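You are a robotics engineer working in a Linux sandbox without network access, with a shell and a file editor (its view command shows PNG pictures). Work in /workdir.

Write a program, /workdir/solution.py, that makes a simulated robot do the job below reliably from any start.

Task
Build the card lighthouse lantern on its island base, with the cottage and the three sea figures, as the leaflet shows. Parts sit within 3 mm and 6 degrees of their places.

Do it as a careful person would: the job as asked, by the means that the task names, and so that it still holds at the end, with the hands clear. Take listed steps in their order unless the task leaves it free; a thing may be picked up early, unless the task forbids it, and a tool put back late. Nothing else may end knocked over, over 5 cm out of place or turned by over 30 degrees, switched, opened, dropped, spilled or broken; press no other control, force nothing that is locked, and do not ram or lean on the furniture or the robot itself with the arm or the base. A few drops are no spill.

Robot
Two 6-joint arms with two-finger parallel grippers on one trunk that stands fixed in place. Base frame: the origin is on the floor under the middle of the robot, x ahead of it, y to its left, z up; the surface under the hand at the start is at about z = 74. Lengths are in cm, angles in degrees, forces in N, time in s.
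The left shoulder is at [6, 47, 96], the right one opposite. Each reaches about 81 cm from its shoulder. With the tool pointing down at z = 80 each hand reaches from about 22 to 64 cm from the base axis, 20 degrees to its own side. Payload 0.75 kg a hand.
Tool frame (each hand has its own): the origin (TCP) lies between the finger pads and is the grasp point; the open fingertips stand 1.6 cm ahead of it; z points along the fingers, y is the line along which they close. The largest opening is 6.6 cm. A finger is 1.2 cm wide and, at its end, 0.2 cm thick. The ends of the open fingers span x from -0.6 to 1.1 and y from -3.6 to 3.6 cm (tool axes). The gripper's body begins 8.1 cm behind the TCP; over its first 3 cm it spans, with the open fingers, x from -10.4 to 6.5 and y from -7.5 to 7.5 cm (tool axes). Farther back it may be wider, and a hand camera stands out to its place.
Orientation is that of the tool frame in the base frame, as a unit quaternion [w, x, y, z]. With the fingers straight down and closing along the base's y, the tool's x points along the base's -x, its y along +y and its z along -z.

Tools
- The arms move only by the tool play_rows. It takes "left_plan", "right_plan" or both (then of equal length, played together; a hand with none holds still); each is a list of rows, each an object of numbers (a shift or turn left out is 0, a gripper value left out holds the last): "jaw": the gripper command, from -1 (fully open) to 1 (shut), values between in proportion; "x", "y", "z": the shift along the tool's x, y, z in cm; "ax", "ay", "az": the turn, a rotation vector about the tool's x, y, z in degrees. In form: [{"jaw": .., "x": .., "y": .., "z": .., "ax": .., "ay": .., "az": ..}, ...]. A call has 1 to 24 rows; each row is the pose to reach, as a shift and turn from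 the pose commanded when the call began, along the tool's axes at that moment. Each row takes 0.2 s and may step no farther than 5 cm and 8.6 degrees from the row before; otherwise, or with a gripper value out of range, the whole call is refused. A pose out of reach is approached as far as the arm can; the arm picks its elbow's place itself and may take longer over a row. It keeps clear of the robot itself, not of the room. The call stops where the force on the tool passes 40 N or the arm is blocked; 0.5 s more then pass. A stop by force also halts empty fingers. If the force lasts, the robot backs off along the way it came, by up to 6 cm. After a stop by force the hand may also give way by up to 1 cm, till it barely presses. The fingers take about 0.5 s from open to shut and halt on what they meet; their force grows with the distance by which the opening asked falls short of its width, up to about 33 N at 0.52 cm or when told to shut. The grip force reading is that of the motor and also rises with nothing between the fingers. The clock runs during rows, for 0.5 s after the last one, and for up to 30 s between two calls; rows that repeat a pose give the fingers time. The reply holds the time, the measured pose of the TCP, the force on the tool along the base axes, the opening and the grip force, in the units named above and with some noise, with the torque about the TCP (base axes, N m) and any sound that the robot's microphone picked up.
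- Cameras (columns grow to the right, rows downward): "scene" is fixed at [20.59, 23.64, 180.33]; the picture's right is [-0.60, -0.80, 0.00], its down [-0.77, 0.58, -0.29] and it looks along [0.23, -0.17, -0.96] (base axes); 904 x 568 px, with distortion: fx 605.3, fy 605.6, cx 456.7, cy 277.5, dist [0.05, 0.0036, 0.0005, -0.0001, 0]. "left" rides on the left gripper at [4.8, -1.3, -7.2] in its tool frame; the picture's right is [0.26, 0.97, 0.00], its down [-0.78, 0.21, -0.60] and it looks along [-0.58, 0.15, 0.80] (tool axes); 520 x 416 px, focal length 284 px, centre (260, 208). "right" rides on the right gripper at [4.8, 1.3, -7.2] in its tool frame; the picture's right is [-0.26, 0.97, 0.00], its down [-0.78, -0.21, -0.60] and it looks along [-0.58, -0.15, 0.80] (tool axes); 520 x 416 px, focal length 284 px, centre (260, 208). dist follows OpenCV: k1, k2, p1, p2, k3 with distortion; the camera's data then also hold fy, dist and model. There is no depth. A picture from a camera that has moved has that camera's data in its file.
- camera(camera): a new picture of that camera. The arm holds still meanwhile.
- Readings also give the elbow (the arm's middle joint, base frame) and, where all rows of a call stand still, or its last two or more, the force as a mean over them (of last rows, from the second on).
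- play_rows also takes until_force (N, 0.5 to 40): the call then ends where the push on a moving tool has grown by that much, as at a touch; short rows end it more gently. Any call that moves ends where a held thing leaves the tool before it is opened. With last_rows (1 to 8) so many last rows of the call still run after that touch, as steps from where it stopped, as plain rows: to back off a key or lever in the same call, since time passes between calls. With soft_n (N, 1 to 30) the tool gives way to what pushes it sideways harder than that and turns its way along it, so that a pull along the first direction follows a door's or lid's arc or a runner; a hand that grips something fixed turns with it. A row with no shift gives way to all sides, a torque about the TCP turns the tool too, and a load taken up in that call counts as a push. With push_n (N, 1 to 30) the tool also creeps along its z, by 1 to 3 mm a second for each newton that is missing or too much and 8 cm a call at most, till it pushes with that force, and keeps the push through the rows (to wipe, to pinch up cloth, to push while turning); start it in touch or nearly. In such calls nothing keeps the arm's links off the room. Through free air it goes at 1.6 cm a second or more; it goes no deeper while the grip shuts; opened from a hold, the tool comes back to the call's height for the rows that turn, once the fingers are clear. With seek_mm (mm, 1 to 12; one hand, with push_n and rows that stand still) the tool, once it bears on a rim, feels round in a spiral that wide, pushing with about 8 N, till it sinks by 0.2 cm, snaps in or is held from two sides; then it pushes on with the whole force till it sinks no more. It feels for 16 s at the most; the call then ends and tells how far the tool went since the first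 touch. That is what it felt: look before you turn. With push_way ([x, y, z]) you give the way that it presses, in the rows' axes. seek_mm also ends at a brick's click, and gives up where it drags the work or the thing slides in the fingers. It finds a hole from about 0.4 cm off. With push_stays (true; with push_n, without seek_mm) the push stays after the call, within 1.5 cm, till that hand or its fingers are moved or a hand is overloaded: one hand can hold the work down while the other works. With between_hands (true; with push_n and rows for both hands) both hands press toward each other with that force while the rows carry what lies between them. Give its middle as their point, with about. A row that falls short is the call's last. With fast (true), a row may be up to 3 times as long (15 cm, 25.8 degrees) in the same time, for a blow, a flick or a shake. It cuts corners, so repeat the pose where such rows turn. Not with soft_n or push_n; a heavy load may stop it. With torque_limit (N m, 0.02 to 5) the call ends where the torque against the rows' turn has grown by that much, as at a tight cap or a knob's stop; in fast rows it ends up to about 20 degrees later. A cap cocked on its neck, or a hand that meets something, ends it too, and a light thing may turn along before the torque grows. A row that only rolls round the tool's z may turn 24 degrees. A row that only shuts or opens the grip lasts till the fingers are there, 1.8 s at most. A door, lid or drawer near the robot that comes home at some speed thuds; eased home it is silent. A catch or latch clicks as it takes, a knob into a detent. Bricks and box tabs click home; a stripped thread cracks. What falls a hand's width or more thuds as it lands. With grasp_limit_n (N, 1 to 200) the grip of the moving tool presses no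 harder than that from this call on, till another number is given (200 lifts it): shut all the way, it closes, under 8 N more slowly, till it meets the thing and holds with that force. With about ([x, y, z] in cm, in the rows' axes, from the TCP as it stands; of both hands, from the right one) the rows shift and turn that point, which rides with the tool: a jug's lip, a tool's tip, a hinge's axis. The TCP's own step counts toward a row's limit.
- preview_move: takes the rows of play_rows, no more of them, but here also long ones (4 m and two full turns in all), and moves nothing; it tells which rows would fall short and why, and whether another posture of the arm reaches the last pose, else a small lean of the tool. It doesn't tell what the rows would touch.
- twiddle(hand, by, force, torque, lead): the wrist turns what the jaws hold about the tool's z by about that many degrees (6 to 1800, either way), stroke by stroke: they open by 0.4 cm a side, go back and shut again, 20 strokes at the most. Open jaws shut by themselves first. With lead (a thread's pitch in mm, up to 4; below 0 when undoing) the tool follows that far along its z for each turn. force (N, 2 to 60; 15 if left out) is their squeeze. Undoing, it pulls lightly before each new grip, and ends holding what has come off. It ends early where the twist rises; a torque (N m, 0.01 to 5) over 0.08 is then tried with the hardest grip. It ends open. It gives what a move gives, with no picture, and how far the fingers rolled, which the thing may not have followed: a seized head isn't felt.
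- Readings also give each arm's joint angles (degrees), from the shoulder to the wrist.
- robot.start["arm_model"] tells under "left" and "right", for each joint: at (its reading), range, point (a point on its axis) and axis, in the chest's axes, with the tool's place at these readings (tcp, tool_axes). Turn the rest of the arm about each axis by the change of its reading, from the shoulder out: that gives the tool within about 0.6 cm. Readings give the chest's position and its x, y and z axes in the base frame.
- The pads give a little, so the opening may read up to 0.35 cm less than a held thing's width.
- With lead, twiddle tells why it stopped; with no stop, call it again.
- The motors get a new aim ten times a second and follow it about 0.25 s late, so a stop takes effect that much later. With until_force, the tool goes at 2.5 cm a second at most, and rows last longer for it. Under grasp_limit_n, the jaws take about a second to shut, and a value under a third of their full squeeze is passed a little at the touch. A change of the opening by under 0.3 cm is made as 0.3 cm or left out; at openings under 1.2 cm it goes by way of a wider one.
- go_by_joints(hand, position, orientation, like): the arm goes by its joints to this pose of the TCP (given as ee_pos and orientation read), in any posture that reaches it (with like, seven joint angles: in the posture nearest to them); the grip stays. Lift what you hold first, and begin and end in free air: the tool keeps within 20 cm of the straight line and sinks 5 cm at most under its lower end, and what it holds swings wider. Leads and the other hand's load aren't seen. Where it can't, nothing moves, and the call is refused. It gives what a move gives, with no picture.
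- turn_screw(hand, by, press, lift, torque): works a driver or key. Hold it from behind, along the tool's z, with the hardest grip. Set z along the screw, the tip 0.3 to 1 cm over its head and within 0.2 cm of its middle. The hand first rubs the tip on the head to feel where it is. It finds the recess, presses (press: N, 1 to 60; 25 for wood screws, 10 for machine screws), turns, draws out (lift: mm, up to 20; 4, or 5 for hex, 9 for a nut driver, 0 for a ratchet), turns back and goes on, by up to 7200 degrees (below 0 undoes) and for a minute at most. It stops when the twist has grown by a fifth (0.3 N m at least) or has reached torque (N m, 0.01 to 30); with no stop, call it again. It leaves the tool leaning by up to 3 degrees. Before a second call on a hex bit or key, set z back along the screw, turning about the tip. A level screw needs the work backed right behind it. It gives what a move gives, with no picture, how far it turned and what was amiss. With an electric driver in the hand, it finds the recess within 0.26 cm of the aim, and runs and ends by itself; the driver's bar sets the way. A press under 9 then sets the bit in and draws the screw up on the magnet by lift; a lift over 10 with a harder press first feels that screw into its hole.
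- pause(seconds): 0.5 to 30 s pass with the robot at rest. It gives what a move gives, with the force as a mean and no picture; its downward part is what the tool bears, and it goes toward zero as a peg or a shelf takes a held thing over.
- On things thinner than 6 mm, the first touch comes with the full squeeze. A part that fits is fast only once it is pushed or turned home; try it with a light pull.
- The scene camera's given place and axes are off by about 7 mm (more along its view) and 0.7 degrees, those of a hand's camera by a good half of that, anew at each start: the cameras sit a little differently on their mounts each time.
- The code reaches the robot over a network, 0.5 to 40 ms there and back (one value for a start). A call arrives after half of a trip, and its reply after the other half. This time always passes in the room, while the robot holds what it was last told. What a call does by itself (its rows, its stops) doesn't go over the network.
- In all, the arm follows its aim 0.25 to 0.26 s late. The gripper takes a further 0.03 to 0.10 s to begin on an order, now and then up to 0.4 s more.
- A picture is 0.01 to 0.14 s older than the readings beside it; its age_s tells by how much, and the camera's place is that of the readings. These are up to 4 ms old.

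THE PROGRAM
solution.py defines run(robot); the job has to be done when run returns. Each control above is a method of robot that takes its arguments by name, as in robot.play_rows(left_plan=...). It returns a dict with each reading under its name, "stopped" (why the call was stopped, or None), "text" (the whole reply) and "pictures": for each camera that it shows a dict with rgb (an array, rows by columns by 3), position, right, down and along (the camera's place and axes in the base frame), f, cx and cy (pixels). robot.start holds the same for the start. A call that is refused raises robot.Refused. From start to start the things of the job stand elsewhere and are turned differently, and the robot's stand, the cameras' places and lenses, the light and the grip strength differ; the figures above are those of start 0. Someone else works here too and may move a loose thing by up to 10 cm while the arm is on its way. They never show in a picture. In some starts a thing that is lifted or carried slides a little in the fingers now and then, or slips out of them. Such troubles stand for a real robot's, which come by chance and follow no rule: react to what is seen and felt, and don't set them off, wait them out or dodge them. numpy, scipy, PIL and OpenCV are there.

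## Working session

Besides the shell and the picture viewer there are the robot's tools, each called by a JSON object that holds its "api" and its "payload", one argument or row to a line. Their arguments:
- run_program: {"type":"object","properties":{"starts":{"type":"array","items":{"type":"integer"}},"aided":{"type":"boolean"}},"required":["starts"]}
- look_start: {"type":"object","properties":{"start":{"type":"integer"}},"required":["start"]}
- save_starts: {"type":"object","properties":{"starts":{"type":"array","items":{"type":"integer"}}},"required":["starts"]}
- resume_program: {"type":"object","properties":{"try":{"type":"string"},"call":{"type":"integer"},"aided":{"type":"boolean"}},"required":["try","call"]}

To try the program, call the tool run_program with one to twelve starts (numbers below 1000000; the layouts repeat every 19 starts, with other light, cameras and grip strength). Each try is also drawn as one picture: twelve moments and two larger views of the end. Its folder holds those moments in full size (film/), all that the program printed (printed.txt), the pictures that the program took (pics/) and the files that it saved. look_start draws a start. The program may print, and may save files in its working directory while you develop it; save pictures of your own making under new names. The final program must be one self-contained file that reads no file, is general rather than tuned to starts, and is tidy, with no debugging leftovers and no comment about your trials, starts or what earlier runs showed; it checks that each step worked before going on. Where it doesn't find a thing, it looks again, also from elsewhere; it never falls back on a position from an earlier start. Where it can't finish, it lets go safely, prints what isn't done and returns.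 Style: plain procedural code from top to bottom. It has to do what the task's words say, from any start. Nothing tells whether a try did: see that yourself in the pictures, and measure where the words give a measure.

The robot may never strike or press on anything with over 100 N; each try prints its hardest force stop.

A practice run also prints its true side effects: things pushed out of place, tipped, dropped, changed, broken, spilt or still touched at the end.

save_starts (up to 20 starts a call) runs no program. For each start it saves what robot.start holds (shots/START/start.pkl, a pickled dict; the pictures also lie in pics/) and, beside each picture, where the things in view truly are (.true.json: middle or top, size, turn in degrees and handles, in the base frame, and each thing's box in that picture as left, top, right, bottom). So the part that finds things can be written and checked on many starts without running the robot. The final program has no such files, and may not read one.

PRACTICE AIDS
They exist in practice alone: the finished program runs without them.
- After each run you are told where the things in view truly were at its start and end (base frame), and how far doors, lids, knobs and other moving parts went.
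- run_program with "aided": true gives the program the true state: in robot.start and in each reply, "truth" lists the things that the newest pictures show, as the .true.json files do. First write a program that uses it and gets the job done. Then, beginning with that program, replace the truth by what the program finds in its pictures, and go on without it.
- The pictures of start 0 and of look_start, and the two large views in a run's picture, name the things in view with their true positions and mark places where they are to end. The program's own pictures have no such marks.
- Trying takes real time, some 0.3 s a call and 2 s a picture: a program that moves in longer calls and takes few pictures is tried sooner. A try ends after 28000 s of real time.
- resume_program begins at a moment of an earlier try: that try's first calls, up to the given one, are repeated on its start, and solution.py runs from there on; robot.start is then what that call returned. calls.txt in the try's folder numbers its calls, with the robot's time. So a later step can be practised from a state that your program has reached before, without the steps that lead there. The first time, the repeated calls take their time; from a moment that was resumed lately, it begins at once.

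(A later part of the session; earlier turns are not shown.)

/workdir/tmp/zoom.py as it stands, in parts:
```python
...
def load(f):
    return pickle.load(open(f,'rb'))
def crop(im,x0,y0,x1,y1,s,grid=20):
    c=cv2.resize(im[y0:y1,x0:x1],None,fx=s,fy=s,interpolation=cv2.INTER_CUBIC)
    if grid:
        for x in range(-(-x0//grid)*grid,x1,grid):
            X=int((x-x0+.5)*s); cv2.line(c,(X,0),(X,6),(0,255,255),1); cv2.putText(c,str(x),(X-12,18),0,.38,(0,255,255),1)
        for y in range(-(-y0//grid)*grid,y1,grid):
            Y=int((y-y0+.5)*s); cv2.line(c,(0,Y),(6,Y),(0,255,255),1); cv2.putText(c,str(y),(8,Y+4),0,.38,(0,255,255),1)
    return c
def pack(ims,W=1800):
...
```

```bash
cd /workdir; cat dev/lib0.py dev/kin0.py; cat tmp/pk.py tmp/zoom.py tmp/mont.py
```

```text
import numpy as np, cv2, pickle, os, time
from scipy.spatial.transform import Rotation as Rot
np.set_printoptions(precision=2,suppress=True,linewidth=160)
S={}
def q2R(q): return Rot.from_quat([q[1],q[2],q[3],q[0]]).as_matrix()
def rv(v): return Rot.from_rotvec(np.radians(v)).as_matrix()
def vr(R): return np.degrees(Rot.from_matrix(R).as_rotvec())
DOWN=np.diag([-1.,1,-1])
def pose(h,r=None):
    r=r or S['r']; return np.array(r[h+'_ee_pos']),q2R(r[h+'_orientation'])
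def init(robot):
    S['robot']=robot; S['r']=robot.start; S['cmd']={h:pose(h) for h in ('left','right')}; S['log']=[]
def go(h,p,R,jaw=None,step=3.,turn=7.,hold=0,**kw):
    p=np.array(p,float)
    while True:
        p0,R0=S['cmd'][h]
        d=R0.T@(p-p0); w=vr(R0.T@R)
        n=max(1,int(np.ceil(max(np.linalg.norm(d)/step,np.linalg.norm(w)/turn))))
        m=min(n,24-hold)
        rows=[dict(zip(('x','y','z','ax','ay','az'),map(float,np.r_[d,w]*(k+1)/n))) for k in range(m)]
        rows+= [dict(rows[-1]) for _ in range(hold)]
        if jaw is not None:
            for r in rows: r['jaw']=jaw
        r=S['robot'].play_rows(**{h+'_plan':rows},**kw); S['r']=r
        S['cmd'][h]=(p0+R0@d*m/n,R0@rv(w*m/n))
        if m==n or r['stopped']: break
    pm,Rm=pose(h)
    print(h,'t',r['t'],'tgt',p,'err',pm-p,'rot',vr(Rm@R.T),'F',r[h+'_ft_force'],'stop',r['stopped'],'J',r[h+'_joint angles'],list(r.get('pictures',{})))
    return r
def shot(c,name):
    r=S['robot'].camera(camera=c)
    d=dict(r); 
    pickle.dump({'r':S['r'] if 'left_ee_pos' not in r else {k:v for k,v in r.items() if k!='pictures'},'pic':r['pictures'][c]},open(name+'.pkl','wb'))
    cv2.imwrite(name+'.png',r['pictures'][c]['rgb'][:,:,::-1])
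    return r
JI=[0,1,3,4,5,6]
def fk(h,q,model=None):
    m=(model or S['model'])[h]
    R=np.eye(3); t=np.zeros(3); axes=[]; pts=[]
    for k,i in enumerate(JI):
        a=np.array(m['axis'][i]); a=a/np.linalg.norm(a); p=np.array(m['point'][i])+[0,0,96]
        axes.append(R@a); pts.append(R@p+t)
        Q=rv(a*(q[k]-m['at'][i])); t=t+R@(p-Q@p); R=R@Q
    T=Rot.from_matrix(np.array(m['tool_axes']).T).as_matrix()
    P=R@(np.array(m['tcp'])+[0,0,96])+t
    J=np.array([np.r_[np.cross(a,P-p)*np.pi/180,a] for a,p in zip(axes,pts)]).T
    return P,R@T,J
def ik(h,p,R,q,model=None):
    q=np.array(q,float)
    for _ in range(40):
        P,Q,J=fk(h,q,model); e=np.r_[p-P,vr(R@Q.T)]
        if np.abs(e).max()<1e-5: break
        d=np.linalg.solve(J.T@J+1e-6*np.eye(6),J.T@e); q+=d*min(1,20/np.abs(d).max())
    return q
def joints(h,r=None): return np.array((r or S['r'])[h+'_joint angles'])[JI]
def R2q(R):
    q=Rot.from_matrix(R).as_quat(); return [float(q[3]),*map(float,q[:3])]
SH={'left':np.array([6,47,96.]),'right':np.array([6,-47,96.])}
def aim(az,lean,flip=False):
    R=rv([0,0,az])@rv([0,-lean,0])@DOWN
    return R@rv([0,0,180]) if flip else R
def wd(h,p,R): return np.linalg.norm(np.array(p)-20*R[:,2]-SH[h])
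LOG=open('log.txt','w')
def say(*a): print(*a,file=LOG,flush=True)
def jgo(h,p,R,jaw=None,hold=1,**kw):
    p=np.array(p,float)
    if wd(h,p,R)>60.2: say('REACH',h,p,wd(h,p,R)); return None
    while True:
        p0,R0=S['cmd'][h]
        d=R0.T@(p-p0); w=vr(R0.T@R)
        n=max(1,int(np.ceil(max(np.linalg.norm(d)/kw.get('step',3),np.linalg.norm(w)/7))))
        m=min(n,24-hold)
        rows=[dict(zip(('x','y','z','ax','ay','az'),map(float,np.r_[d,w]*(k+1)/n))) for k in range(m)]
        rows+= [dict(rows[-1]) for _ in range(hold)]
        if jaw is not None:
            for r in rows: r['jaw']=jaw
        r=S['robot'].play_rows(**{h+'_plan':rows},**{k:v for k,v in kw.items() if k!='step'}); S['r']=r
        S['cmd'][h]=(p0+R0@d*m/n,R0@rv(w*m/n))
        if m==n or r['stopped']: break
    pm,Rm=pose(h)
    say(h,'t',r['t'],'tgt',p,'err',pm-p,'rot',vr(Rm@R.T),'F',r[h+'_ft_force'],'stop',r['stopped'],'J',joints(h),'op',r[h+'_opening'],r[h+'_gripper_force'])
    return r
def snap(c,name):
    r=S['robot'].camera(camera=c)
    pickle.dump({'r':{k:v for k,v in S['r'].items() if k!='pictures'},'pic':r['pictures'][c],'cam':c,'truth':r.get('truth'),'model':S['model']},open(name+'.pkl','wb'))
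    return r
import sys,pickle,cv2,numpy as np,os
def sheet(files,cols,out,scale=1.0,rot=True):
    ims=[]
    for f in files:
        d=pickle.load(open(f,'rb')); i=d['pic']['rgb'][:,:,::-1].copy()
        if rot and i.shape[1]==520: i=cv2.rotate(i,cv2.ROTATE_180)
        i=cv2.resize(i,None,fx=scale,fy=scale,interpolation=cv2.INTER_AREA if scale<1 else cv2.INTER_CUBIC)
        cv2.putText(i,os.path.basename(f)[:-4],(3,16),0,0.55,(0,255,255),2); ims.append(i)
    h=max(i.shape[0] for i in ims); w=max(i.shape[1] for i in ims)
    M=np.zeros((-(-len(ims)//cols)*h,cols*w,3),np.uint8)
    for k,i in enumerate(ims): M[(k//cols)*h:(k//cols)*h+i.shape[0],(k%cols)*w:(k%cols)*w+i.shape[1]]=i
    cv2.imwrite(out,M)
if __name__=='__main__': sheet(sys.argv[4:],int(sys.argv[2]),sys.argv[1],float(sys.argv[3]))
import sys,pickle,cv2,numpy as np
def load(f):
    return pickle.load(open(f,'rb'))
def crop(im,x0,y0,x1,y1,s,grid=20):
    c=cv2.resize(im[y0:y1,x0:x1],None,fx=s,fy=s,interpolation=cv2.INTER_CUBIC)
    if grid:
        for x in range(-(-x0//grid)*grid,x1,grid):
            X=int((x-x0+.5)*s); cv2.line(c,(X,0),(X,6),(0,255,255),1); cv2.putText(c,str(x),(X-12,18),0,.38,(0,255,255),1)
        for y in range(-(-y0//grid)*grid,y1,grid):
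            Y=int((y-y0+.5)*s); cv2.line(c,(0,Y),(6,Y),(0,255,255),1); cv2.putText(c,str(y),(8,Y+4),0,.38,(0,255,255),1)
    return c
def pack(ims,W=1800):
    rows=[];cur=[];w=0
    for i in ims:
        if w+i.shape[1]>W and cur: rows.append(cur);cur=[];w=0
        cur.append(i);w+=i.shape[1]
    rows.append(cur)
    H=sum(max(i.shape[0] for i in r) for r in rows); W=max(sum(i.shape[1] for i in r) for r in rows)
    M=np.zeros((H,W,3),np.uint8);y=0
    for r in rows:
        x=0
        for i in r: M[y:y+i.shape[0],x:x+i.shape[1]]=i;x+=i.shape[1]
        y+=max(i.shape[0] for i in r)
    return M
def up(f): 
    i=load(f)['pic']['rgb'][:,:,::-1]
    return np.ascontiguousarray(i[::-1,::-1] if i.shape[1]==520 else i)
if __name__=='__main__':
    ims=[]
    for a in sys.argv[2:]:
        f,r=a.split(':'); r=r.split(','); ims.append(crop(up(f),*map(int,r[:4]),float(r[4])))
    cv2.imwrite(sys.argv[1],pack(ims))
import sys, numpy as np, cv2
def mont(files,cols,out,scale=1.0):
    ims=[cv2.imread(f) for f in files]
    ims=[cv2.resize(i,None,fx=scale,fy=scale,interpolation=cv2.INTER_AREA if scale<1 else cv2.INTER_CUBIC) for i in ims]
    h=max(i.shape[0] for i in ims); w=max(i.shape[1] for i in ims)
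    rows=(len(ims)+cols-1)//cols
    M=np.zeros((rows*h,cols*w,3),np.uint8)
    for k,i in enumerate(ims):
        M[(k//cols)*h:(k//cols)*h+i.shape[0],(k%cols)*w:(k%cols)*w+i.shape[1]]=i
    cv2.imwrite(out,M)
if __name__=='__main__':
    mont(sys.argv[4:],int(sys.argv[2]),sys.argv[1],float(sys.argv[3]))
```

View /workdir/start0/pics/000_scene.png

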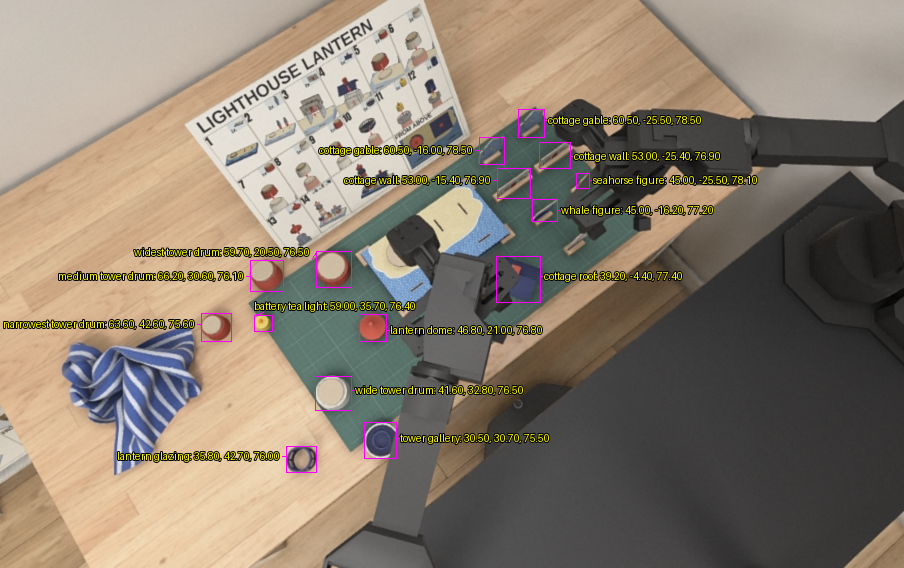

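```bash
cd /workdir; python -c "
import json,pickle
print(json.dumps(json.load(open('shots/0/pics/'+sorted(__import__('os').listdir('shots/0/pics'))[-1])))[:3500])
d=pickle.load(open('runs/005_start14/c0d.pkl','rb')); print(d['truth']); print(d['r'].keys()); print(d['r']['text'])
"; ls shots/0/pics runs; cat solution.py; cat runs/005_start14/printed.txt | tail -30
```

```text
{"time_s": 0.0, "things": [{"name": "widest tower drum", "centre": [59.7, 20.5, 76.5], "size": [6.0, 6.0, 3.2], "yaw": 91.0, "tilt": 0, "foot_top_z": [74.9, 78.1], "box": [316, 251, 351, 287]}, {"name": "wide tower drum", "centre": [41.6, 32.8, 76.5], "size": [5.6, 5.6, 3.2], "yaw": -122.0, "tilt": 0, "foot_top_z": [74.9, 78.1], "box": [315, 376, 351, 410]}, {"name": "medium tower drum", "centre": [66.2, 30.6, 76.1], "size": [5.2, 5.2, 3.2], "yaw": 91.0, "tilt": 11, "foot_top_z": [74.0, 78.2], "box": [250, 260, 283, 291]}, {"name": "narrow tower drum", "centre": [33.2, 15.8, 76.5], "size": [4.8, 4.8, 3.2], "yaw": 128.0, "tilt": 0, "foot_top_z": [74.9, 78.1]}, {"name": "narrowest tower drum", "centre": [63.6, 42.6, 75.6], "size": [4.4, 4.4, 3.2], "yaw": 69.0, "tilt": 0, "foot_top_z": [74.0, 77.2], "box": [201, 313, 231, 341]}, {"name": "tower gallery", "centre": [30.5, 30.7, 75.5], "size": [5.6, 5.6, 2.0], "yaw": 175.0, "tilt": 15, "foot_top_z": [73.8, 77.3], "box": [364, 422, 396, 458]}, {"name": "battery tea light", "centre": [59.0, 35.7, 76.4], "size": [2.4, 2.4, 3.1], "yaw": -156.0, "tilt": 0, "foot_top_z": [74.9, 78.0], "box": [254, 315, 272, 331]}, {"name": "lantern glazing", "centre": [35.8, 42.7, 76.0], "size": [4.0, 4.0, 4.0], "yaw": -170.0, "tilt": 0, "foot_top_z": [74.0, 78.0], "box": [286, 446, 316, 472]}, {"name": "lantern dome", "centre": [46.8, 21.0, 76.8], "size": [4.6, 4.6, 3.8], "yaw":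 -16.0, "tilt": 0, "foot_top_z": [74.9, 78.7], "box": [359, 314, 386, 341]}, {"name": "cottage gable", "centre": [60.5, -16.0, 78.5], "size": [5.6, 7.2, 0.2], "yaw": -90.0, "tilt": 90, "foot_top_z": [74.9, 82.1], "box": [479, 137, 504, 164]}, {"name": "cottage gable", "centre": [60.5, -25.5, 78.5], "size": [5.6, 7.2, 0.2], "yaw": -90.0, "tilt": 90, "foot_top_z": [74.9, 82.1], "box": [518, 109, 544, 137]}, {"name": "cottage wall", "centre": [53.0, -15.4, 76.9], "size": [7.2, 4.0, 0.2], "yaw": -90.0, "tilt": 90, "foot_top_z": [74.9, 78.9], "box": [497, 168, 530, 198]}, {"name": "cottage wall", "centre": [53.0, -25.4, 76.9], "size": [7.2, 4.0, 0.2], "yaw": -90.0, "tilt": 90, "foot_top_z": [74.9, 78.9], "box": [539, 142, 570, 168]}, {"name": "cottage roof", "centre": [39.2, -4.4, 77.4], "size": [8.4, 6.6, 5.0], "yaw": 32.0, "tilt": 0, "foot_top_z": [74.9, 79.9], "box": [496, 256, 540, 302]}, {"name": "whale figure", "centre": [45.0, -16.2, 77.2], "size": [5.6, 4.6, 0.2], "yaw": -90.0, "tilt": 90, "foot_top_z": [74.9, 79.5], "box": [532, 199, 557, 221]}, {"name": "seahorse figure", "centre": [45.0, -25.5, 78.1], "size": [3.2, 6.4, 0.2], "yaw": -90.0, "tilt": 90, "foot_top_z": [74.9, 81.3], "box": [576, 173, 589, 188]}]}
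[{'name': 'widest tower drum', 'centre': [60.0, 16.1, 76.5], 'size': [6.0, 6.0, 3.2], 'yaw': 164.0, 'tilt': 0, 'foot_top_z': [74.9, 78.1]}, {'name': 'wide tower drum', 'centre': [54.5, 39.8, 75.6], 'size': [5.6, 5.6, 3.2], 'yaw': 10.0, 'tilt': 0, 'foot_top_z': [74.0, 77.2]}, {'name': 'medium tower drum', 'centre': [41.5, 37.1, 75.6], 'size': [5.2, 5.2, 3.2], 'yaw': 4.0, 'tilt': 0, 'foot_top_z': [74.0, 77.2]}, {'name': 'narrow tower drum', 'centre': [40.7, 6.7, 76.5], 'size': [4.8, 4.8, 3.2], 'yaw': 151.0, 'tilt': 0, 'foot_top_z': [74.9, 78.1]}, {'name': 'narrowest tower drum', 'centre': [71.8, 30.3, 75.6], 'size': [4.4, 4.4, 3.2], 'yaw': 115.0, 'tilt': 0, 'foot_top_z': [74.0, 77.2]}, {'name': 'tower gallery', 'centre': [31.6, 37.3, 75.0], 'size': [5.6, 5.6, 2.0], 'yaw': -111.0, 'tilt': 0, 'foot_top_z': [74.0, 76.0]}, {'name': 'battery tea light', 'centre': [53.0, 15.9, 76.4], 'size': [2.4, 2.4, 3.1], 'yaw': -40.0, 'tilt': 0, 'foot_top_z': [74.9, 78.0]}, {'name': 'lantern glazing', 'centre': [52.8, 24.7, 76.9], 'size': [4.0, 4.0, 4.0], 'yaw': 101.0, 'tilt': 0, 'foot_top_z': [74.9, 78.9]}, {'name': 'lantern dome', 'centre': [43.3, 19.8, 76.8], 'size': [4.6, 4.6, 3.8], 'yaw': -101.0, 'tilt': 0, 'foot_top_z': [74.9, 78.7]}, {'name': 'cottage gable', 'centre': [60.2, -21.1, 78.5], 'size': [5.6, 7.2, 0.2], 'yaw': -90.0, 'tilt': 90, 'foot_top_z': [74.9, 82.1]}, {'name': 'cottage gable', 'centre': [60.1, -30.6, 90.4], 'size': [5.6, 7.2, 0.2], 'yaw': -90.0, 'tilt': 86, 'foot_top_z': [86.8, 94.0]}, {'name': 'cottage wall', 'centre': [52.7, -20.5, 76.9], 'size': [7.2, 4.0, 0.2], 'yaw': -90.0, 'tilt': 90, 'foot_top_z': [74.9, 78.9]}, {'name': 'cottage wall', 'centre': [52.6, -30.5, 76.9], 'size': [7.2, 4.0, 0.2], 'yaw': -90.0, 'tilt': 90, 'foot_top_z': [74.9, 78.9]}, {'name': 'cottage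 roof', 'centre': [35.6, -10.5, 77.4], 'size': [8.4, 6.6, 5.0], 'yaw': -120.0, 'tilt': 0, 'foot_top_z': [74.9, 79.9]}, {'name': 'whale figure', 'centre': [44.7, -21.2, 77.2], 'size': [5.6, 4.6, 0.2], 'yaw': -90.0, 'tilt': 90, 'foot_top_z': [74.9, 79.5]}, {'name': 'seahorse figure', 'centre': [44.6, -30.5, 78.1], 'size': [3.2, 6.4, 0.2], 'yaw': -90.0, 'tilt': 90, 'foot_top_z': [74.9, 81.3]}]
dict_keys(['stopped', 'text', 't', 'left_ee_pos', 'left_orientation', 'left_ft_force', 'left_torque', 'left_opening', 'left_gripper_force', 'left_joint angles', 'left_elbow', 'right_ee_pos', 'right_orientation', 'right_ft_force', 'right_torque', 'right_opening', 'right_gripper_force', 'right_joint angles', 'right_elbow', "right joints allow a turn about the tool's z of", 'chest position', 'chest axes', 'truth'])
t: 188.3
left_ee_pos: [37.89, 6.0, 98.26]
left_orientation: [0.328, 0.627, 0.627, -0.326]
left_ft_force: [-1.5, 0.9, 0.1]
left_torque: [0.06, -0.05, 0.03]
left_opening: 6.6
left_gripper_force: 0.0
left_joint angles: [37.7, 15.1, 0.0, 102.1, 66.6, 44.7, -95.2]
left_elbow: [16.7, 38.7, 123.4]
right_ee_pos: [60.47, -30.4, 94.01]
right_orientation: [0.112, -0.695, 0.698, 0.135]
right_ft_force: [-6.2, -0.9, -4.4]
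right_torque: [0.1, -0.19, -0.05]
right_opening: 0.08
right_gripper_force: 33.1
right_joint angles: [10.0, 46.8, 0.0, 42.0, 20.1, 89.4, -79.7]
right_elbow: [31.58, -42.51, 112.2]
right joints allow a turn about the tool's z of: [250.0, -90.0]
chest position: [-0.01, -0.0, 96.0]
chest axes: [[1.0, 0.0, 0.0], [0.0, 1.0, 0.0], [0.0, 0.0, 1.0]]
runs:
002_start0
003_start0
004_start0
005_start14

shots/0/pics:
000_left.json
000_left.png
000_left.true.json
000_right.json
000_right.png
000_right.true.json
000_scene.json
000_scene.png
000_scene.true.json
import numpy as np, cv2, pickle, os, time
from scipy.spatial.transform import Rotation as Rot
np.set_printoptions(precision=2,suppress=True,linewidth=160)
S={}
def q2R(q): return Rot.from_quat([q[1],q[2],q[3],q[0]]).as_matrix()
def rv(v): return Rot.from_rotvec(np.radians(v)).as_matrix()
def vr(R): return np.degrees(Rot.from_matrix(R).as_rotvec())
DOWN=np.diag([-1.,1,-1])
def pose(h,r=None):
    r=r or S['r']; return np.array(r[h+'_ee_pos']),q2R(r[h+'_orientation'])
def init(robot):
    S['robot']=robot; S['r']=robot.start; S['cmd']={h:pose(h) for h in ('left','right')}; S['log']=[]
def go(h,p,R,jaw=None,step=3.,turn=7.,hold=0,**kw):
    p=np.array(p,float)
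    while True:
        p0,R0=S['cmd'][h]
        d=R0.T@(p-p0); w=vr(R0.T@R)
        n=max(1,int(np.ceil(max(np.linalg.norm(d)/step,np.linalg.norm(w)/turn))))
        m=min(n,24-hold)
        rows=[dict(zip(('x','y','z','ax','ay','az'),map(float,np.r_[d,w]*(k+1)/n))) for k in range(m)]
        rows+= [dict(rows[-1]) for _ in range(hold)]
        if jaw is not None:
            for r in rows: r['jaw']=jaw
        r=S['robot'].play_rows(**{h+'_plan':rows},**kw); S['r']=r
        S['cmd'][h]=(p0+R0@d*m/n,R0@rv(w*m/n))
        if m==n or r['stopped']: break
    pm,Rm=pose(h)
    print(h,'t',r['t'],'tgt',p,'err',pm-p,'rot',vr(Rm@R.T),'F',r[h+'_ft_force'],'stop',r['stopped'],'J',r[h+'_joint angles'],list(r.get('pictures',{})))
    return r
def shot(c,name):
    r=S['robot'].camera(camera=c)
    d=dict(r); 
    pickle.dump({'r':S['r'] if 'left_ee_pos' not in r else {k:v for k,v in r.items() if k!='pictures'},'pic':r['pictures'][c]},open(name+'.pkl','wb'))
    cv2.imwrite(name+'.png',r['pictures'][c]['rgb'][:,:,::-1])
    return r
JI=[0,1,3,4,5,6]
def fk(h,q,model=None):
    m=(model or S['model'])[h]
    R=np.eye(3); t=np.zeros(3); axes=[]; pts=[]
    for k,i in enumerate(JI):
        a=np.array(m['axis'][i]); a=a/np.linalg.norm(a); p=np.array(m['point'][i])+[0,0,96]
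        axes.append(R@a); pts.append(R@p+t)
        Q=rv(a*(q[k]-m['at'][i])); t=t+R@(p-Q@p); R=R@Q
    T=Rot.from_matrix(np.array(m['tool_axes']).T).as_matrix()
    P=R@(np.array(m['tcp'])+[0,0,96])+t
    J=np.array([np.r_[np.cross(a,P-p)*np.pi/180,a] for a,p in zip(axes,pts)]).T
    return P,R@T,J
def ik(h,p,R,q,model=None):
    q=np.array(q,float)
    for _ in range(40):
        P,Q,J=fk(h,q,model); e=np.r_[p-P,vr(R@Q.T)]
        if np.abs(e).max()<1e-5: break
        d=np.linalg.solve(J.T@J+1e-6*np.eye(6),J.T@e); q+=d*min(1,20/np.abs(d).max())
    return q
def joints(h,r=None): return np.array((r or S['r'])[h+'_joint angles'])[JI]
def R2q(R):
    q=Rot.from_matrix(R).as_quat(); return [float(q[3]),*map(float,q[:3])]
SH={'left':np.array([6,47,96.]),'right':np.array([6,-47,96.])}
def aim(az,lean,flip=False):
    R=rv([0,0,az])@rv([0,-lean,0])@DOWN
    return R@rv([0,0,180]) if flip else R
def wd(h,p,R): return np.linalg.norm(np.array(p)-20*R[:,2]-SH[h])
LOG=open('log.txt','w')
def say(*a): print(*a,file=LOG,flush=True)
def jgo(h,p,R,jaw=None,hold=1,**kw):
    p=np.array(p,float)
    if wd(h,p,R)>60.2: say('REACH',h,p,wd(h,p,R)); return None
    while True:
        p0,R0=S['cmd'][h]
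        d=R0.T@(p-p0); w=vr(R0.T@R)
        n=max(1,int(np.ceil(max(np.linalg.norm(d)/kw.get('step',3),np.linalg.norm(w)/7))))
        m=min(n,24-hold)
        rows=[dict(zip(('x','y','z','ax','ay','az'),map(float,np.r_[d,w]*(k+1)/n))) for k in range(m)]
        rows+= [dict(rows[-1]) for _ in range(hold)]
        if jaw is not None:
            for r in rows: r['jaw']=jaw
        r=S['robot'].play_rows(**{h+'_plan':rows},**{k:v for k,v in kw.items() if k!='step'}); S['r']=r
        S['cmd'][h]=(p0+R0@d*m/n,R0@rv(w*m/n))
        if m==n or r['stopped']: break
    pm,Rm=pose(h)
    say(h,'t',r['t'],'tgt',p,'err',pm-p,'rot',vr(Rm@R.T),'F',r[h+'_ft_force'],'stop',r['stopped'],'J',joints(h),'op',r[h+'_opening'],r[h+'_gripper_force'])
    return r
def snap(c,name):
    r=S['robot'].camera(camera=c)
    pickle.dump({'r':{k:v for k,v in S['r'].items() if k!='pictures'},'pic':r['pictures'][c],'cam':c,'truth':r.get('truth'),'model':S['model']},open(name+'.pkl','wb'))
    return r
def run(robot):
    init(robot); S['model']=robot.start['arm_model']
    T={}
    for t in robot.start['truth']: T.setdefault(t['name'],t)
    say({k:v['centre'] for k,v in T.items()})
    h='left'
    jgo('right',[30,-30,100],DOWN)
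    for jaw in (-1,1):
        for az in (15,-75,-165):
            jgo(h,[38,42,93],aim(az,0),jaw=jaw,hold=4); snap('scene',f'g{jaw}_{az}')
        jgo(h,[38,42,93],aim(-75,0))
    jgo(h,[38,30,95],aim(-30,0),jaw=-1,hold=3)
    jgo('right',[38,-2,100],aim(90,55))
    for k,(n,dz,az) in enumerate((('narrow tower drum',.4,-50),('tower gallery',.9,-30),('battery tea light',.3,-30),('lantern glazing',1,-30),('lantern dome',-.3,-30))):
        c=np.array(T[n]['centre'])+[0,0,dz+.3]
        jgo(h,c+[0,0,10],aim(az,0),jaw=-1); jgo(h,c+[0,0,4],aim(az,0)); snap(h,f'p{k}a')
        jgo(h,c,aim(az,0),step=1); snap(h,f'p{k}b')
        jgo(h,c,aim(az,0),jaw=1,hold=7,grasp_limit_n=10); snap(h,f'p{k}c')
        jgo(h,c+[0,0,14],aim(az,0))
        jgo(h,[38,10,101],aim(-90,55)); snap('right',f'p{k}d')
        jgo(h,[38,8,101],aim(-90,90)); snap('right',f'p{k}e')
        jgo(h,[38,12,98],aim(-90,0)); snap('right',f'p{k}f')
        jgo(h,c+[0,0,12],aim(az,0)); jgo(h,c,aim(az,0),step=1); jgo(h,c,aim(az,0),jaw=-1,hold=3); jgo(h,c+[0,0,12],aim(az,0))
    jgo(h,[38,6,98],aim(-90,55))
    h='right'
    for k,(c,le) in enumerate((([60.5,-30.5,81.6],20),([53,-30.4,79],10),([45,-30.5,81],0),([45,-21.2,79.4],0),([37,-22.1,81],0))):
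        c=np.array(c); R=aim(90,le)
        jgo(h,c+[0,0,12],R,jaw=0); jgo(h,c+[0,0,3],R); snap(h,f'c{k}a')
        jgo(h,c,R,step=1); snap(h,f'c{k}b')
        jgo(h,c,R,jaw=1,hold=7,grasp_limit_n=200); snap(h,f'c{k}c')
        jgo(h,c+[0,0,4],R,step=1); jgo(h,c+[0,0,14],R);  snap(h,f'c{k}d')
        jgo(h,[38,-7,101],aim(0,le)); snap('left',f'c{k}e')
        jgo(h,[38,-7,101],aim(50,le)); snap('left',f'c{k}f')
        jgo(h,[38,-25,95],R);jgo(h,[28+6*k,-46,82],R); jgo(h,[28+6*k,-46,82],R,jaw=-1,hold=3); jgo(h,[28+6*k,-46,92],R)
```

```bash
cd /workdir; python tmp/pk.py tmp/a.png 4 0.9 runs/005_start14/p0{b,d,e,f}.pkl runs/005_start14/p1{c,d,e,f}.pkl runs/005_start14/p2{c,d}.pkl runs/005_start14/p3{c,f}.pkl runs/005_start14/p4{c,d,e,f}.pkl; python tmp/pk.py tmp/b.png 4 0.9 runs/005_start14/c0{a,d,e}.pkl runs/005_start14/c1{a,d,e}.pkl runs/005_start14/c2{d,e}.pkl runs/005_start14/c3{d,e}.pkl runs/005_start14/c4{d,e}.pkl
```

```text
(no output)
```

View /workdir/tmp/a.png

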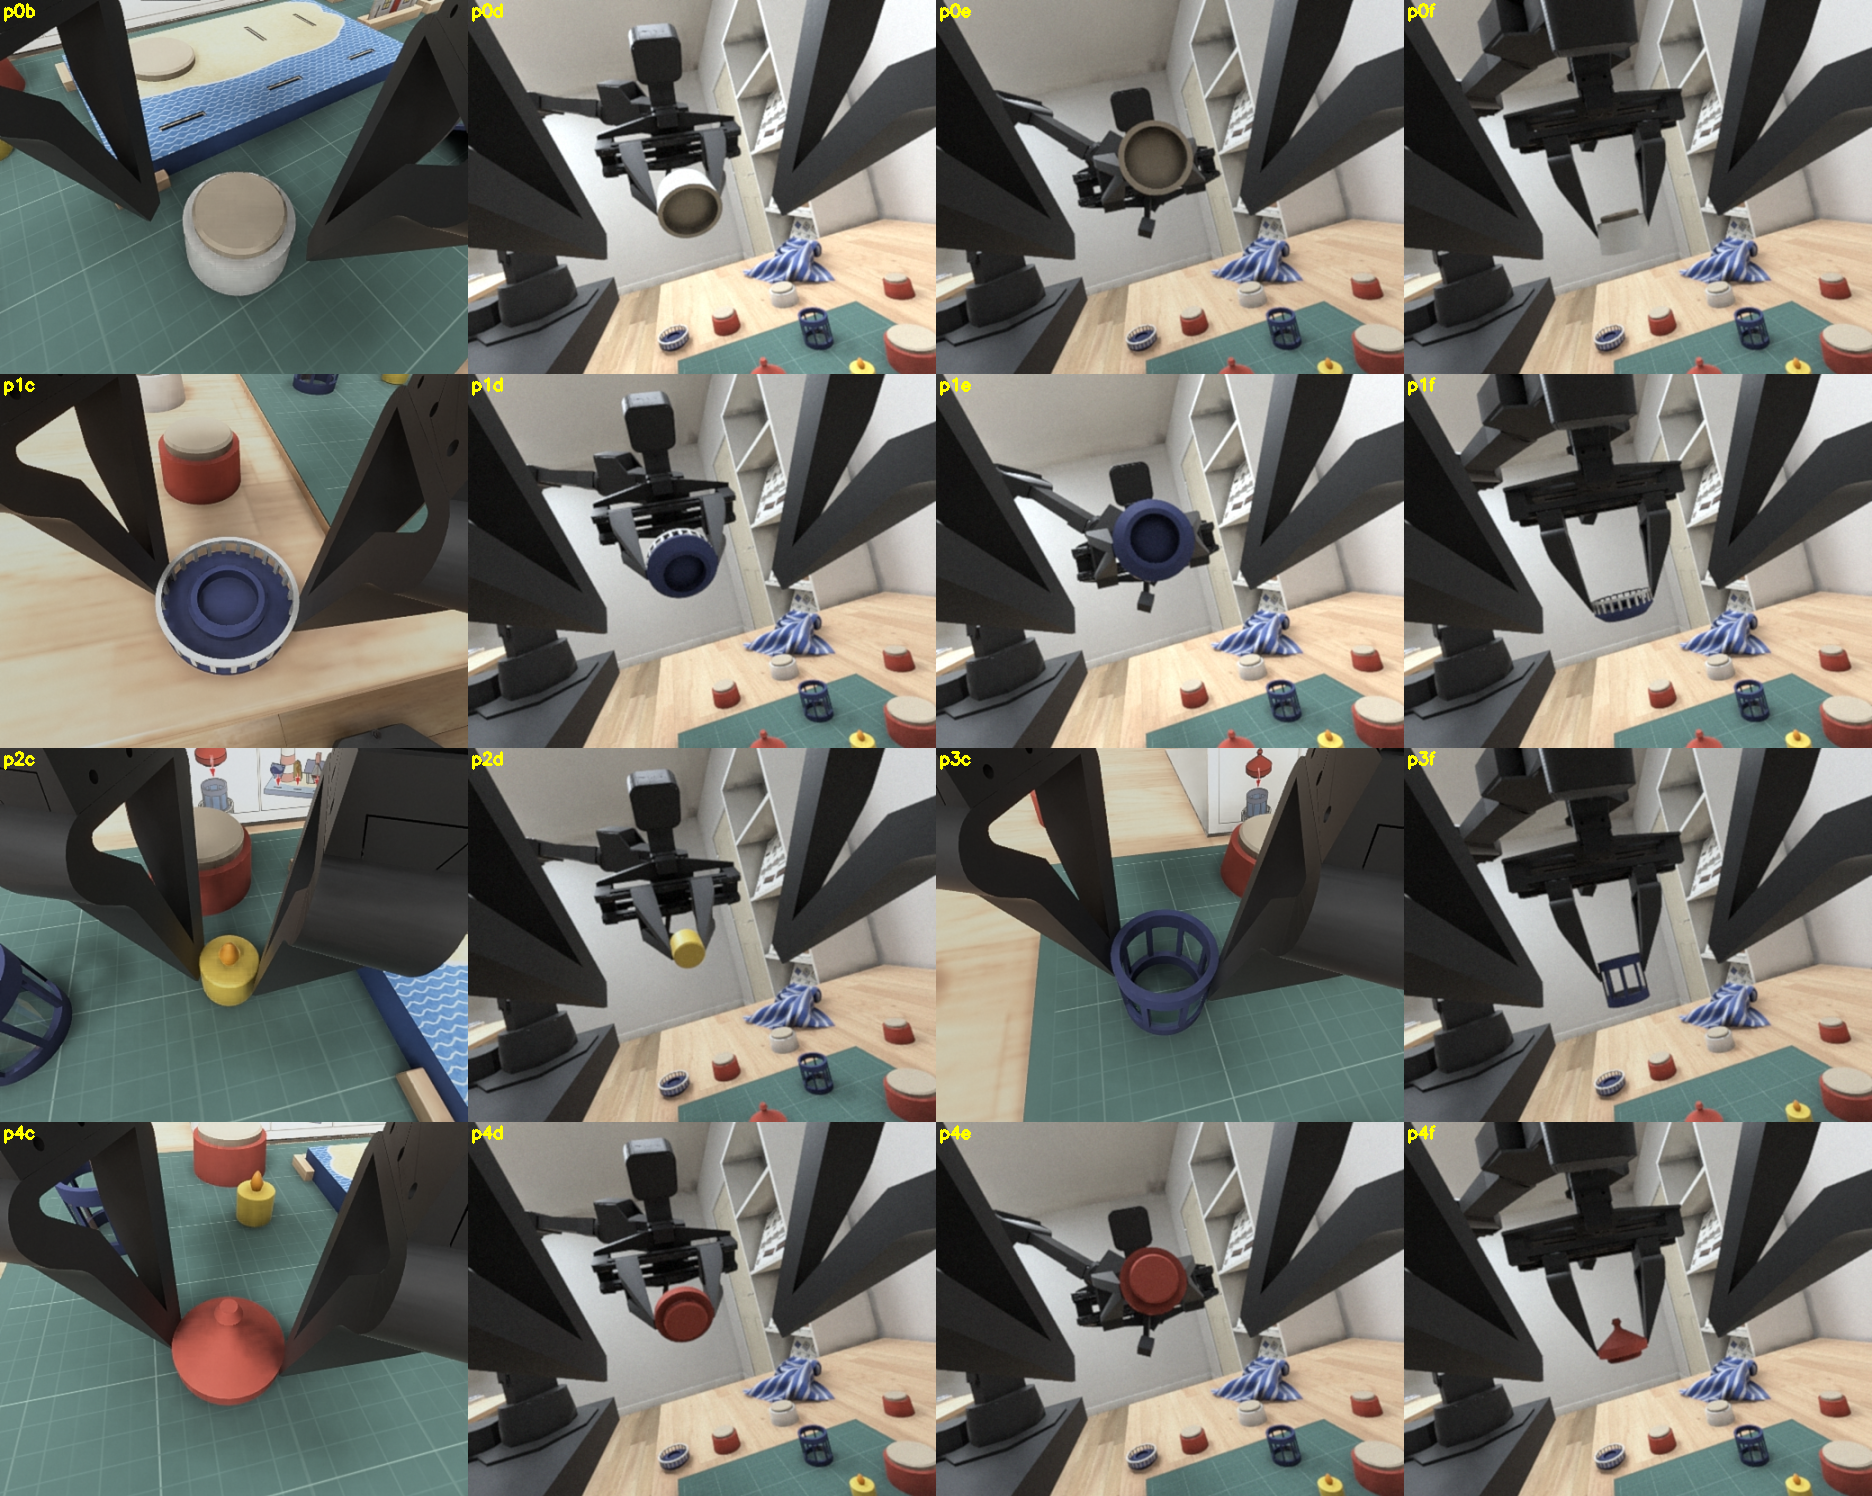

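View /workdir/tmp/b.png

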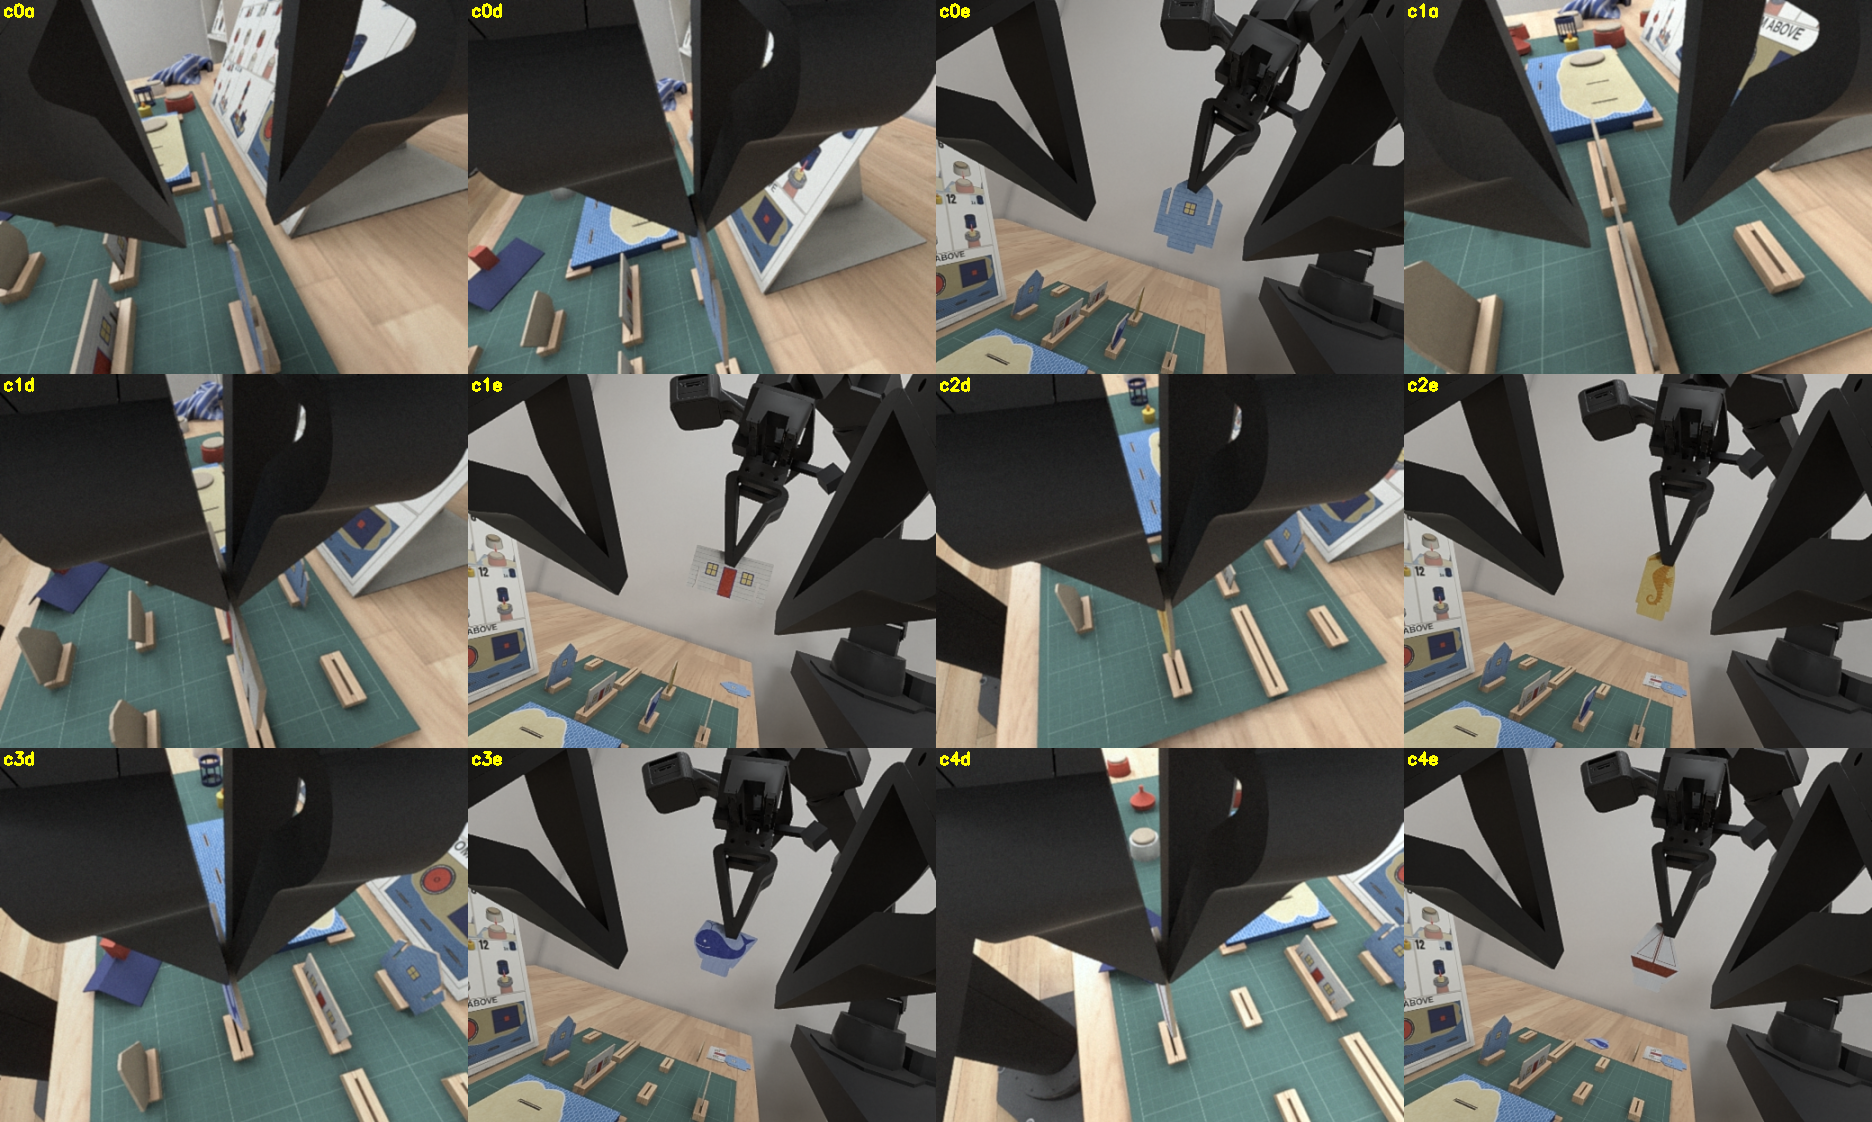

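```bash
cd /workdir; cat > tmp/g.py <<'E'
import sys; sys.path.insert(0,'tmp'); from zoom import *
ims=[]
for f in ('p0a','p3c','p2c'):
    x=load(f'runs/005_start14/{f}.pkl'); print(x['r']['left_opening'])
    i=up(f'runs/005_start14/{f}.pkl').astype('f4'); i=(255*np.clip(i/110,0,1)**.9).astype('u1')
    ims.append(crop(i,0,0,520,310,1.75,40))
x=load('runs/004_start0/v42.pkl'); i=up('runs/004_start0/v42.pkl').astype('f4'); i=(255*np.clip(i/130,0,1)**.9).astype('u1'); ims.append(crop(i,0,0,520,310,1.75,40))
cv2.imwrite('tmp/a.png',pack(ims,1900))
E
python tmp/g.py
```

```text
6.59
3.9
2.29
```

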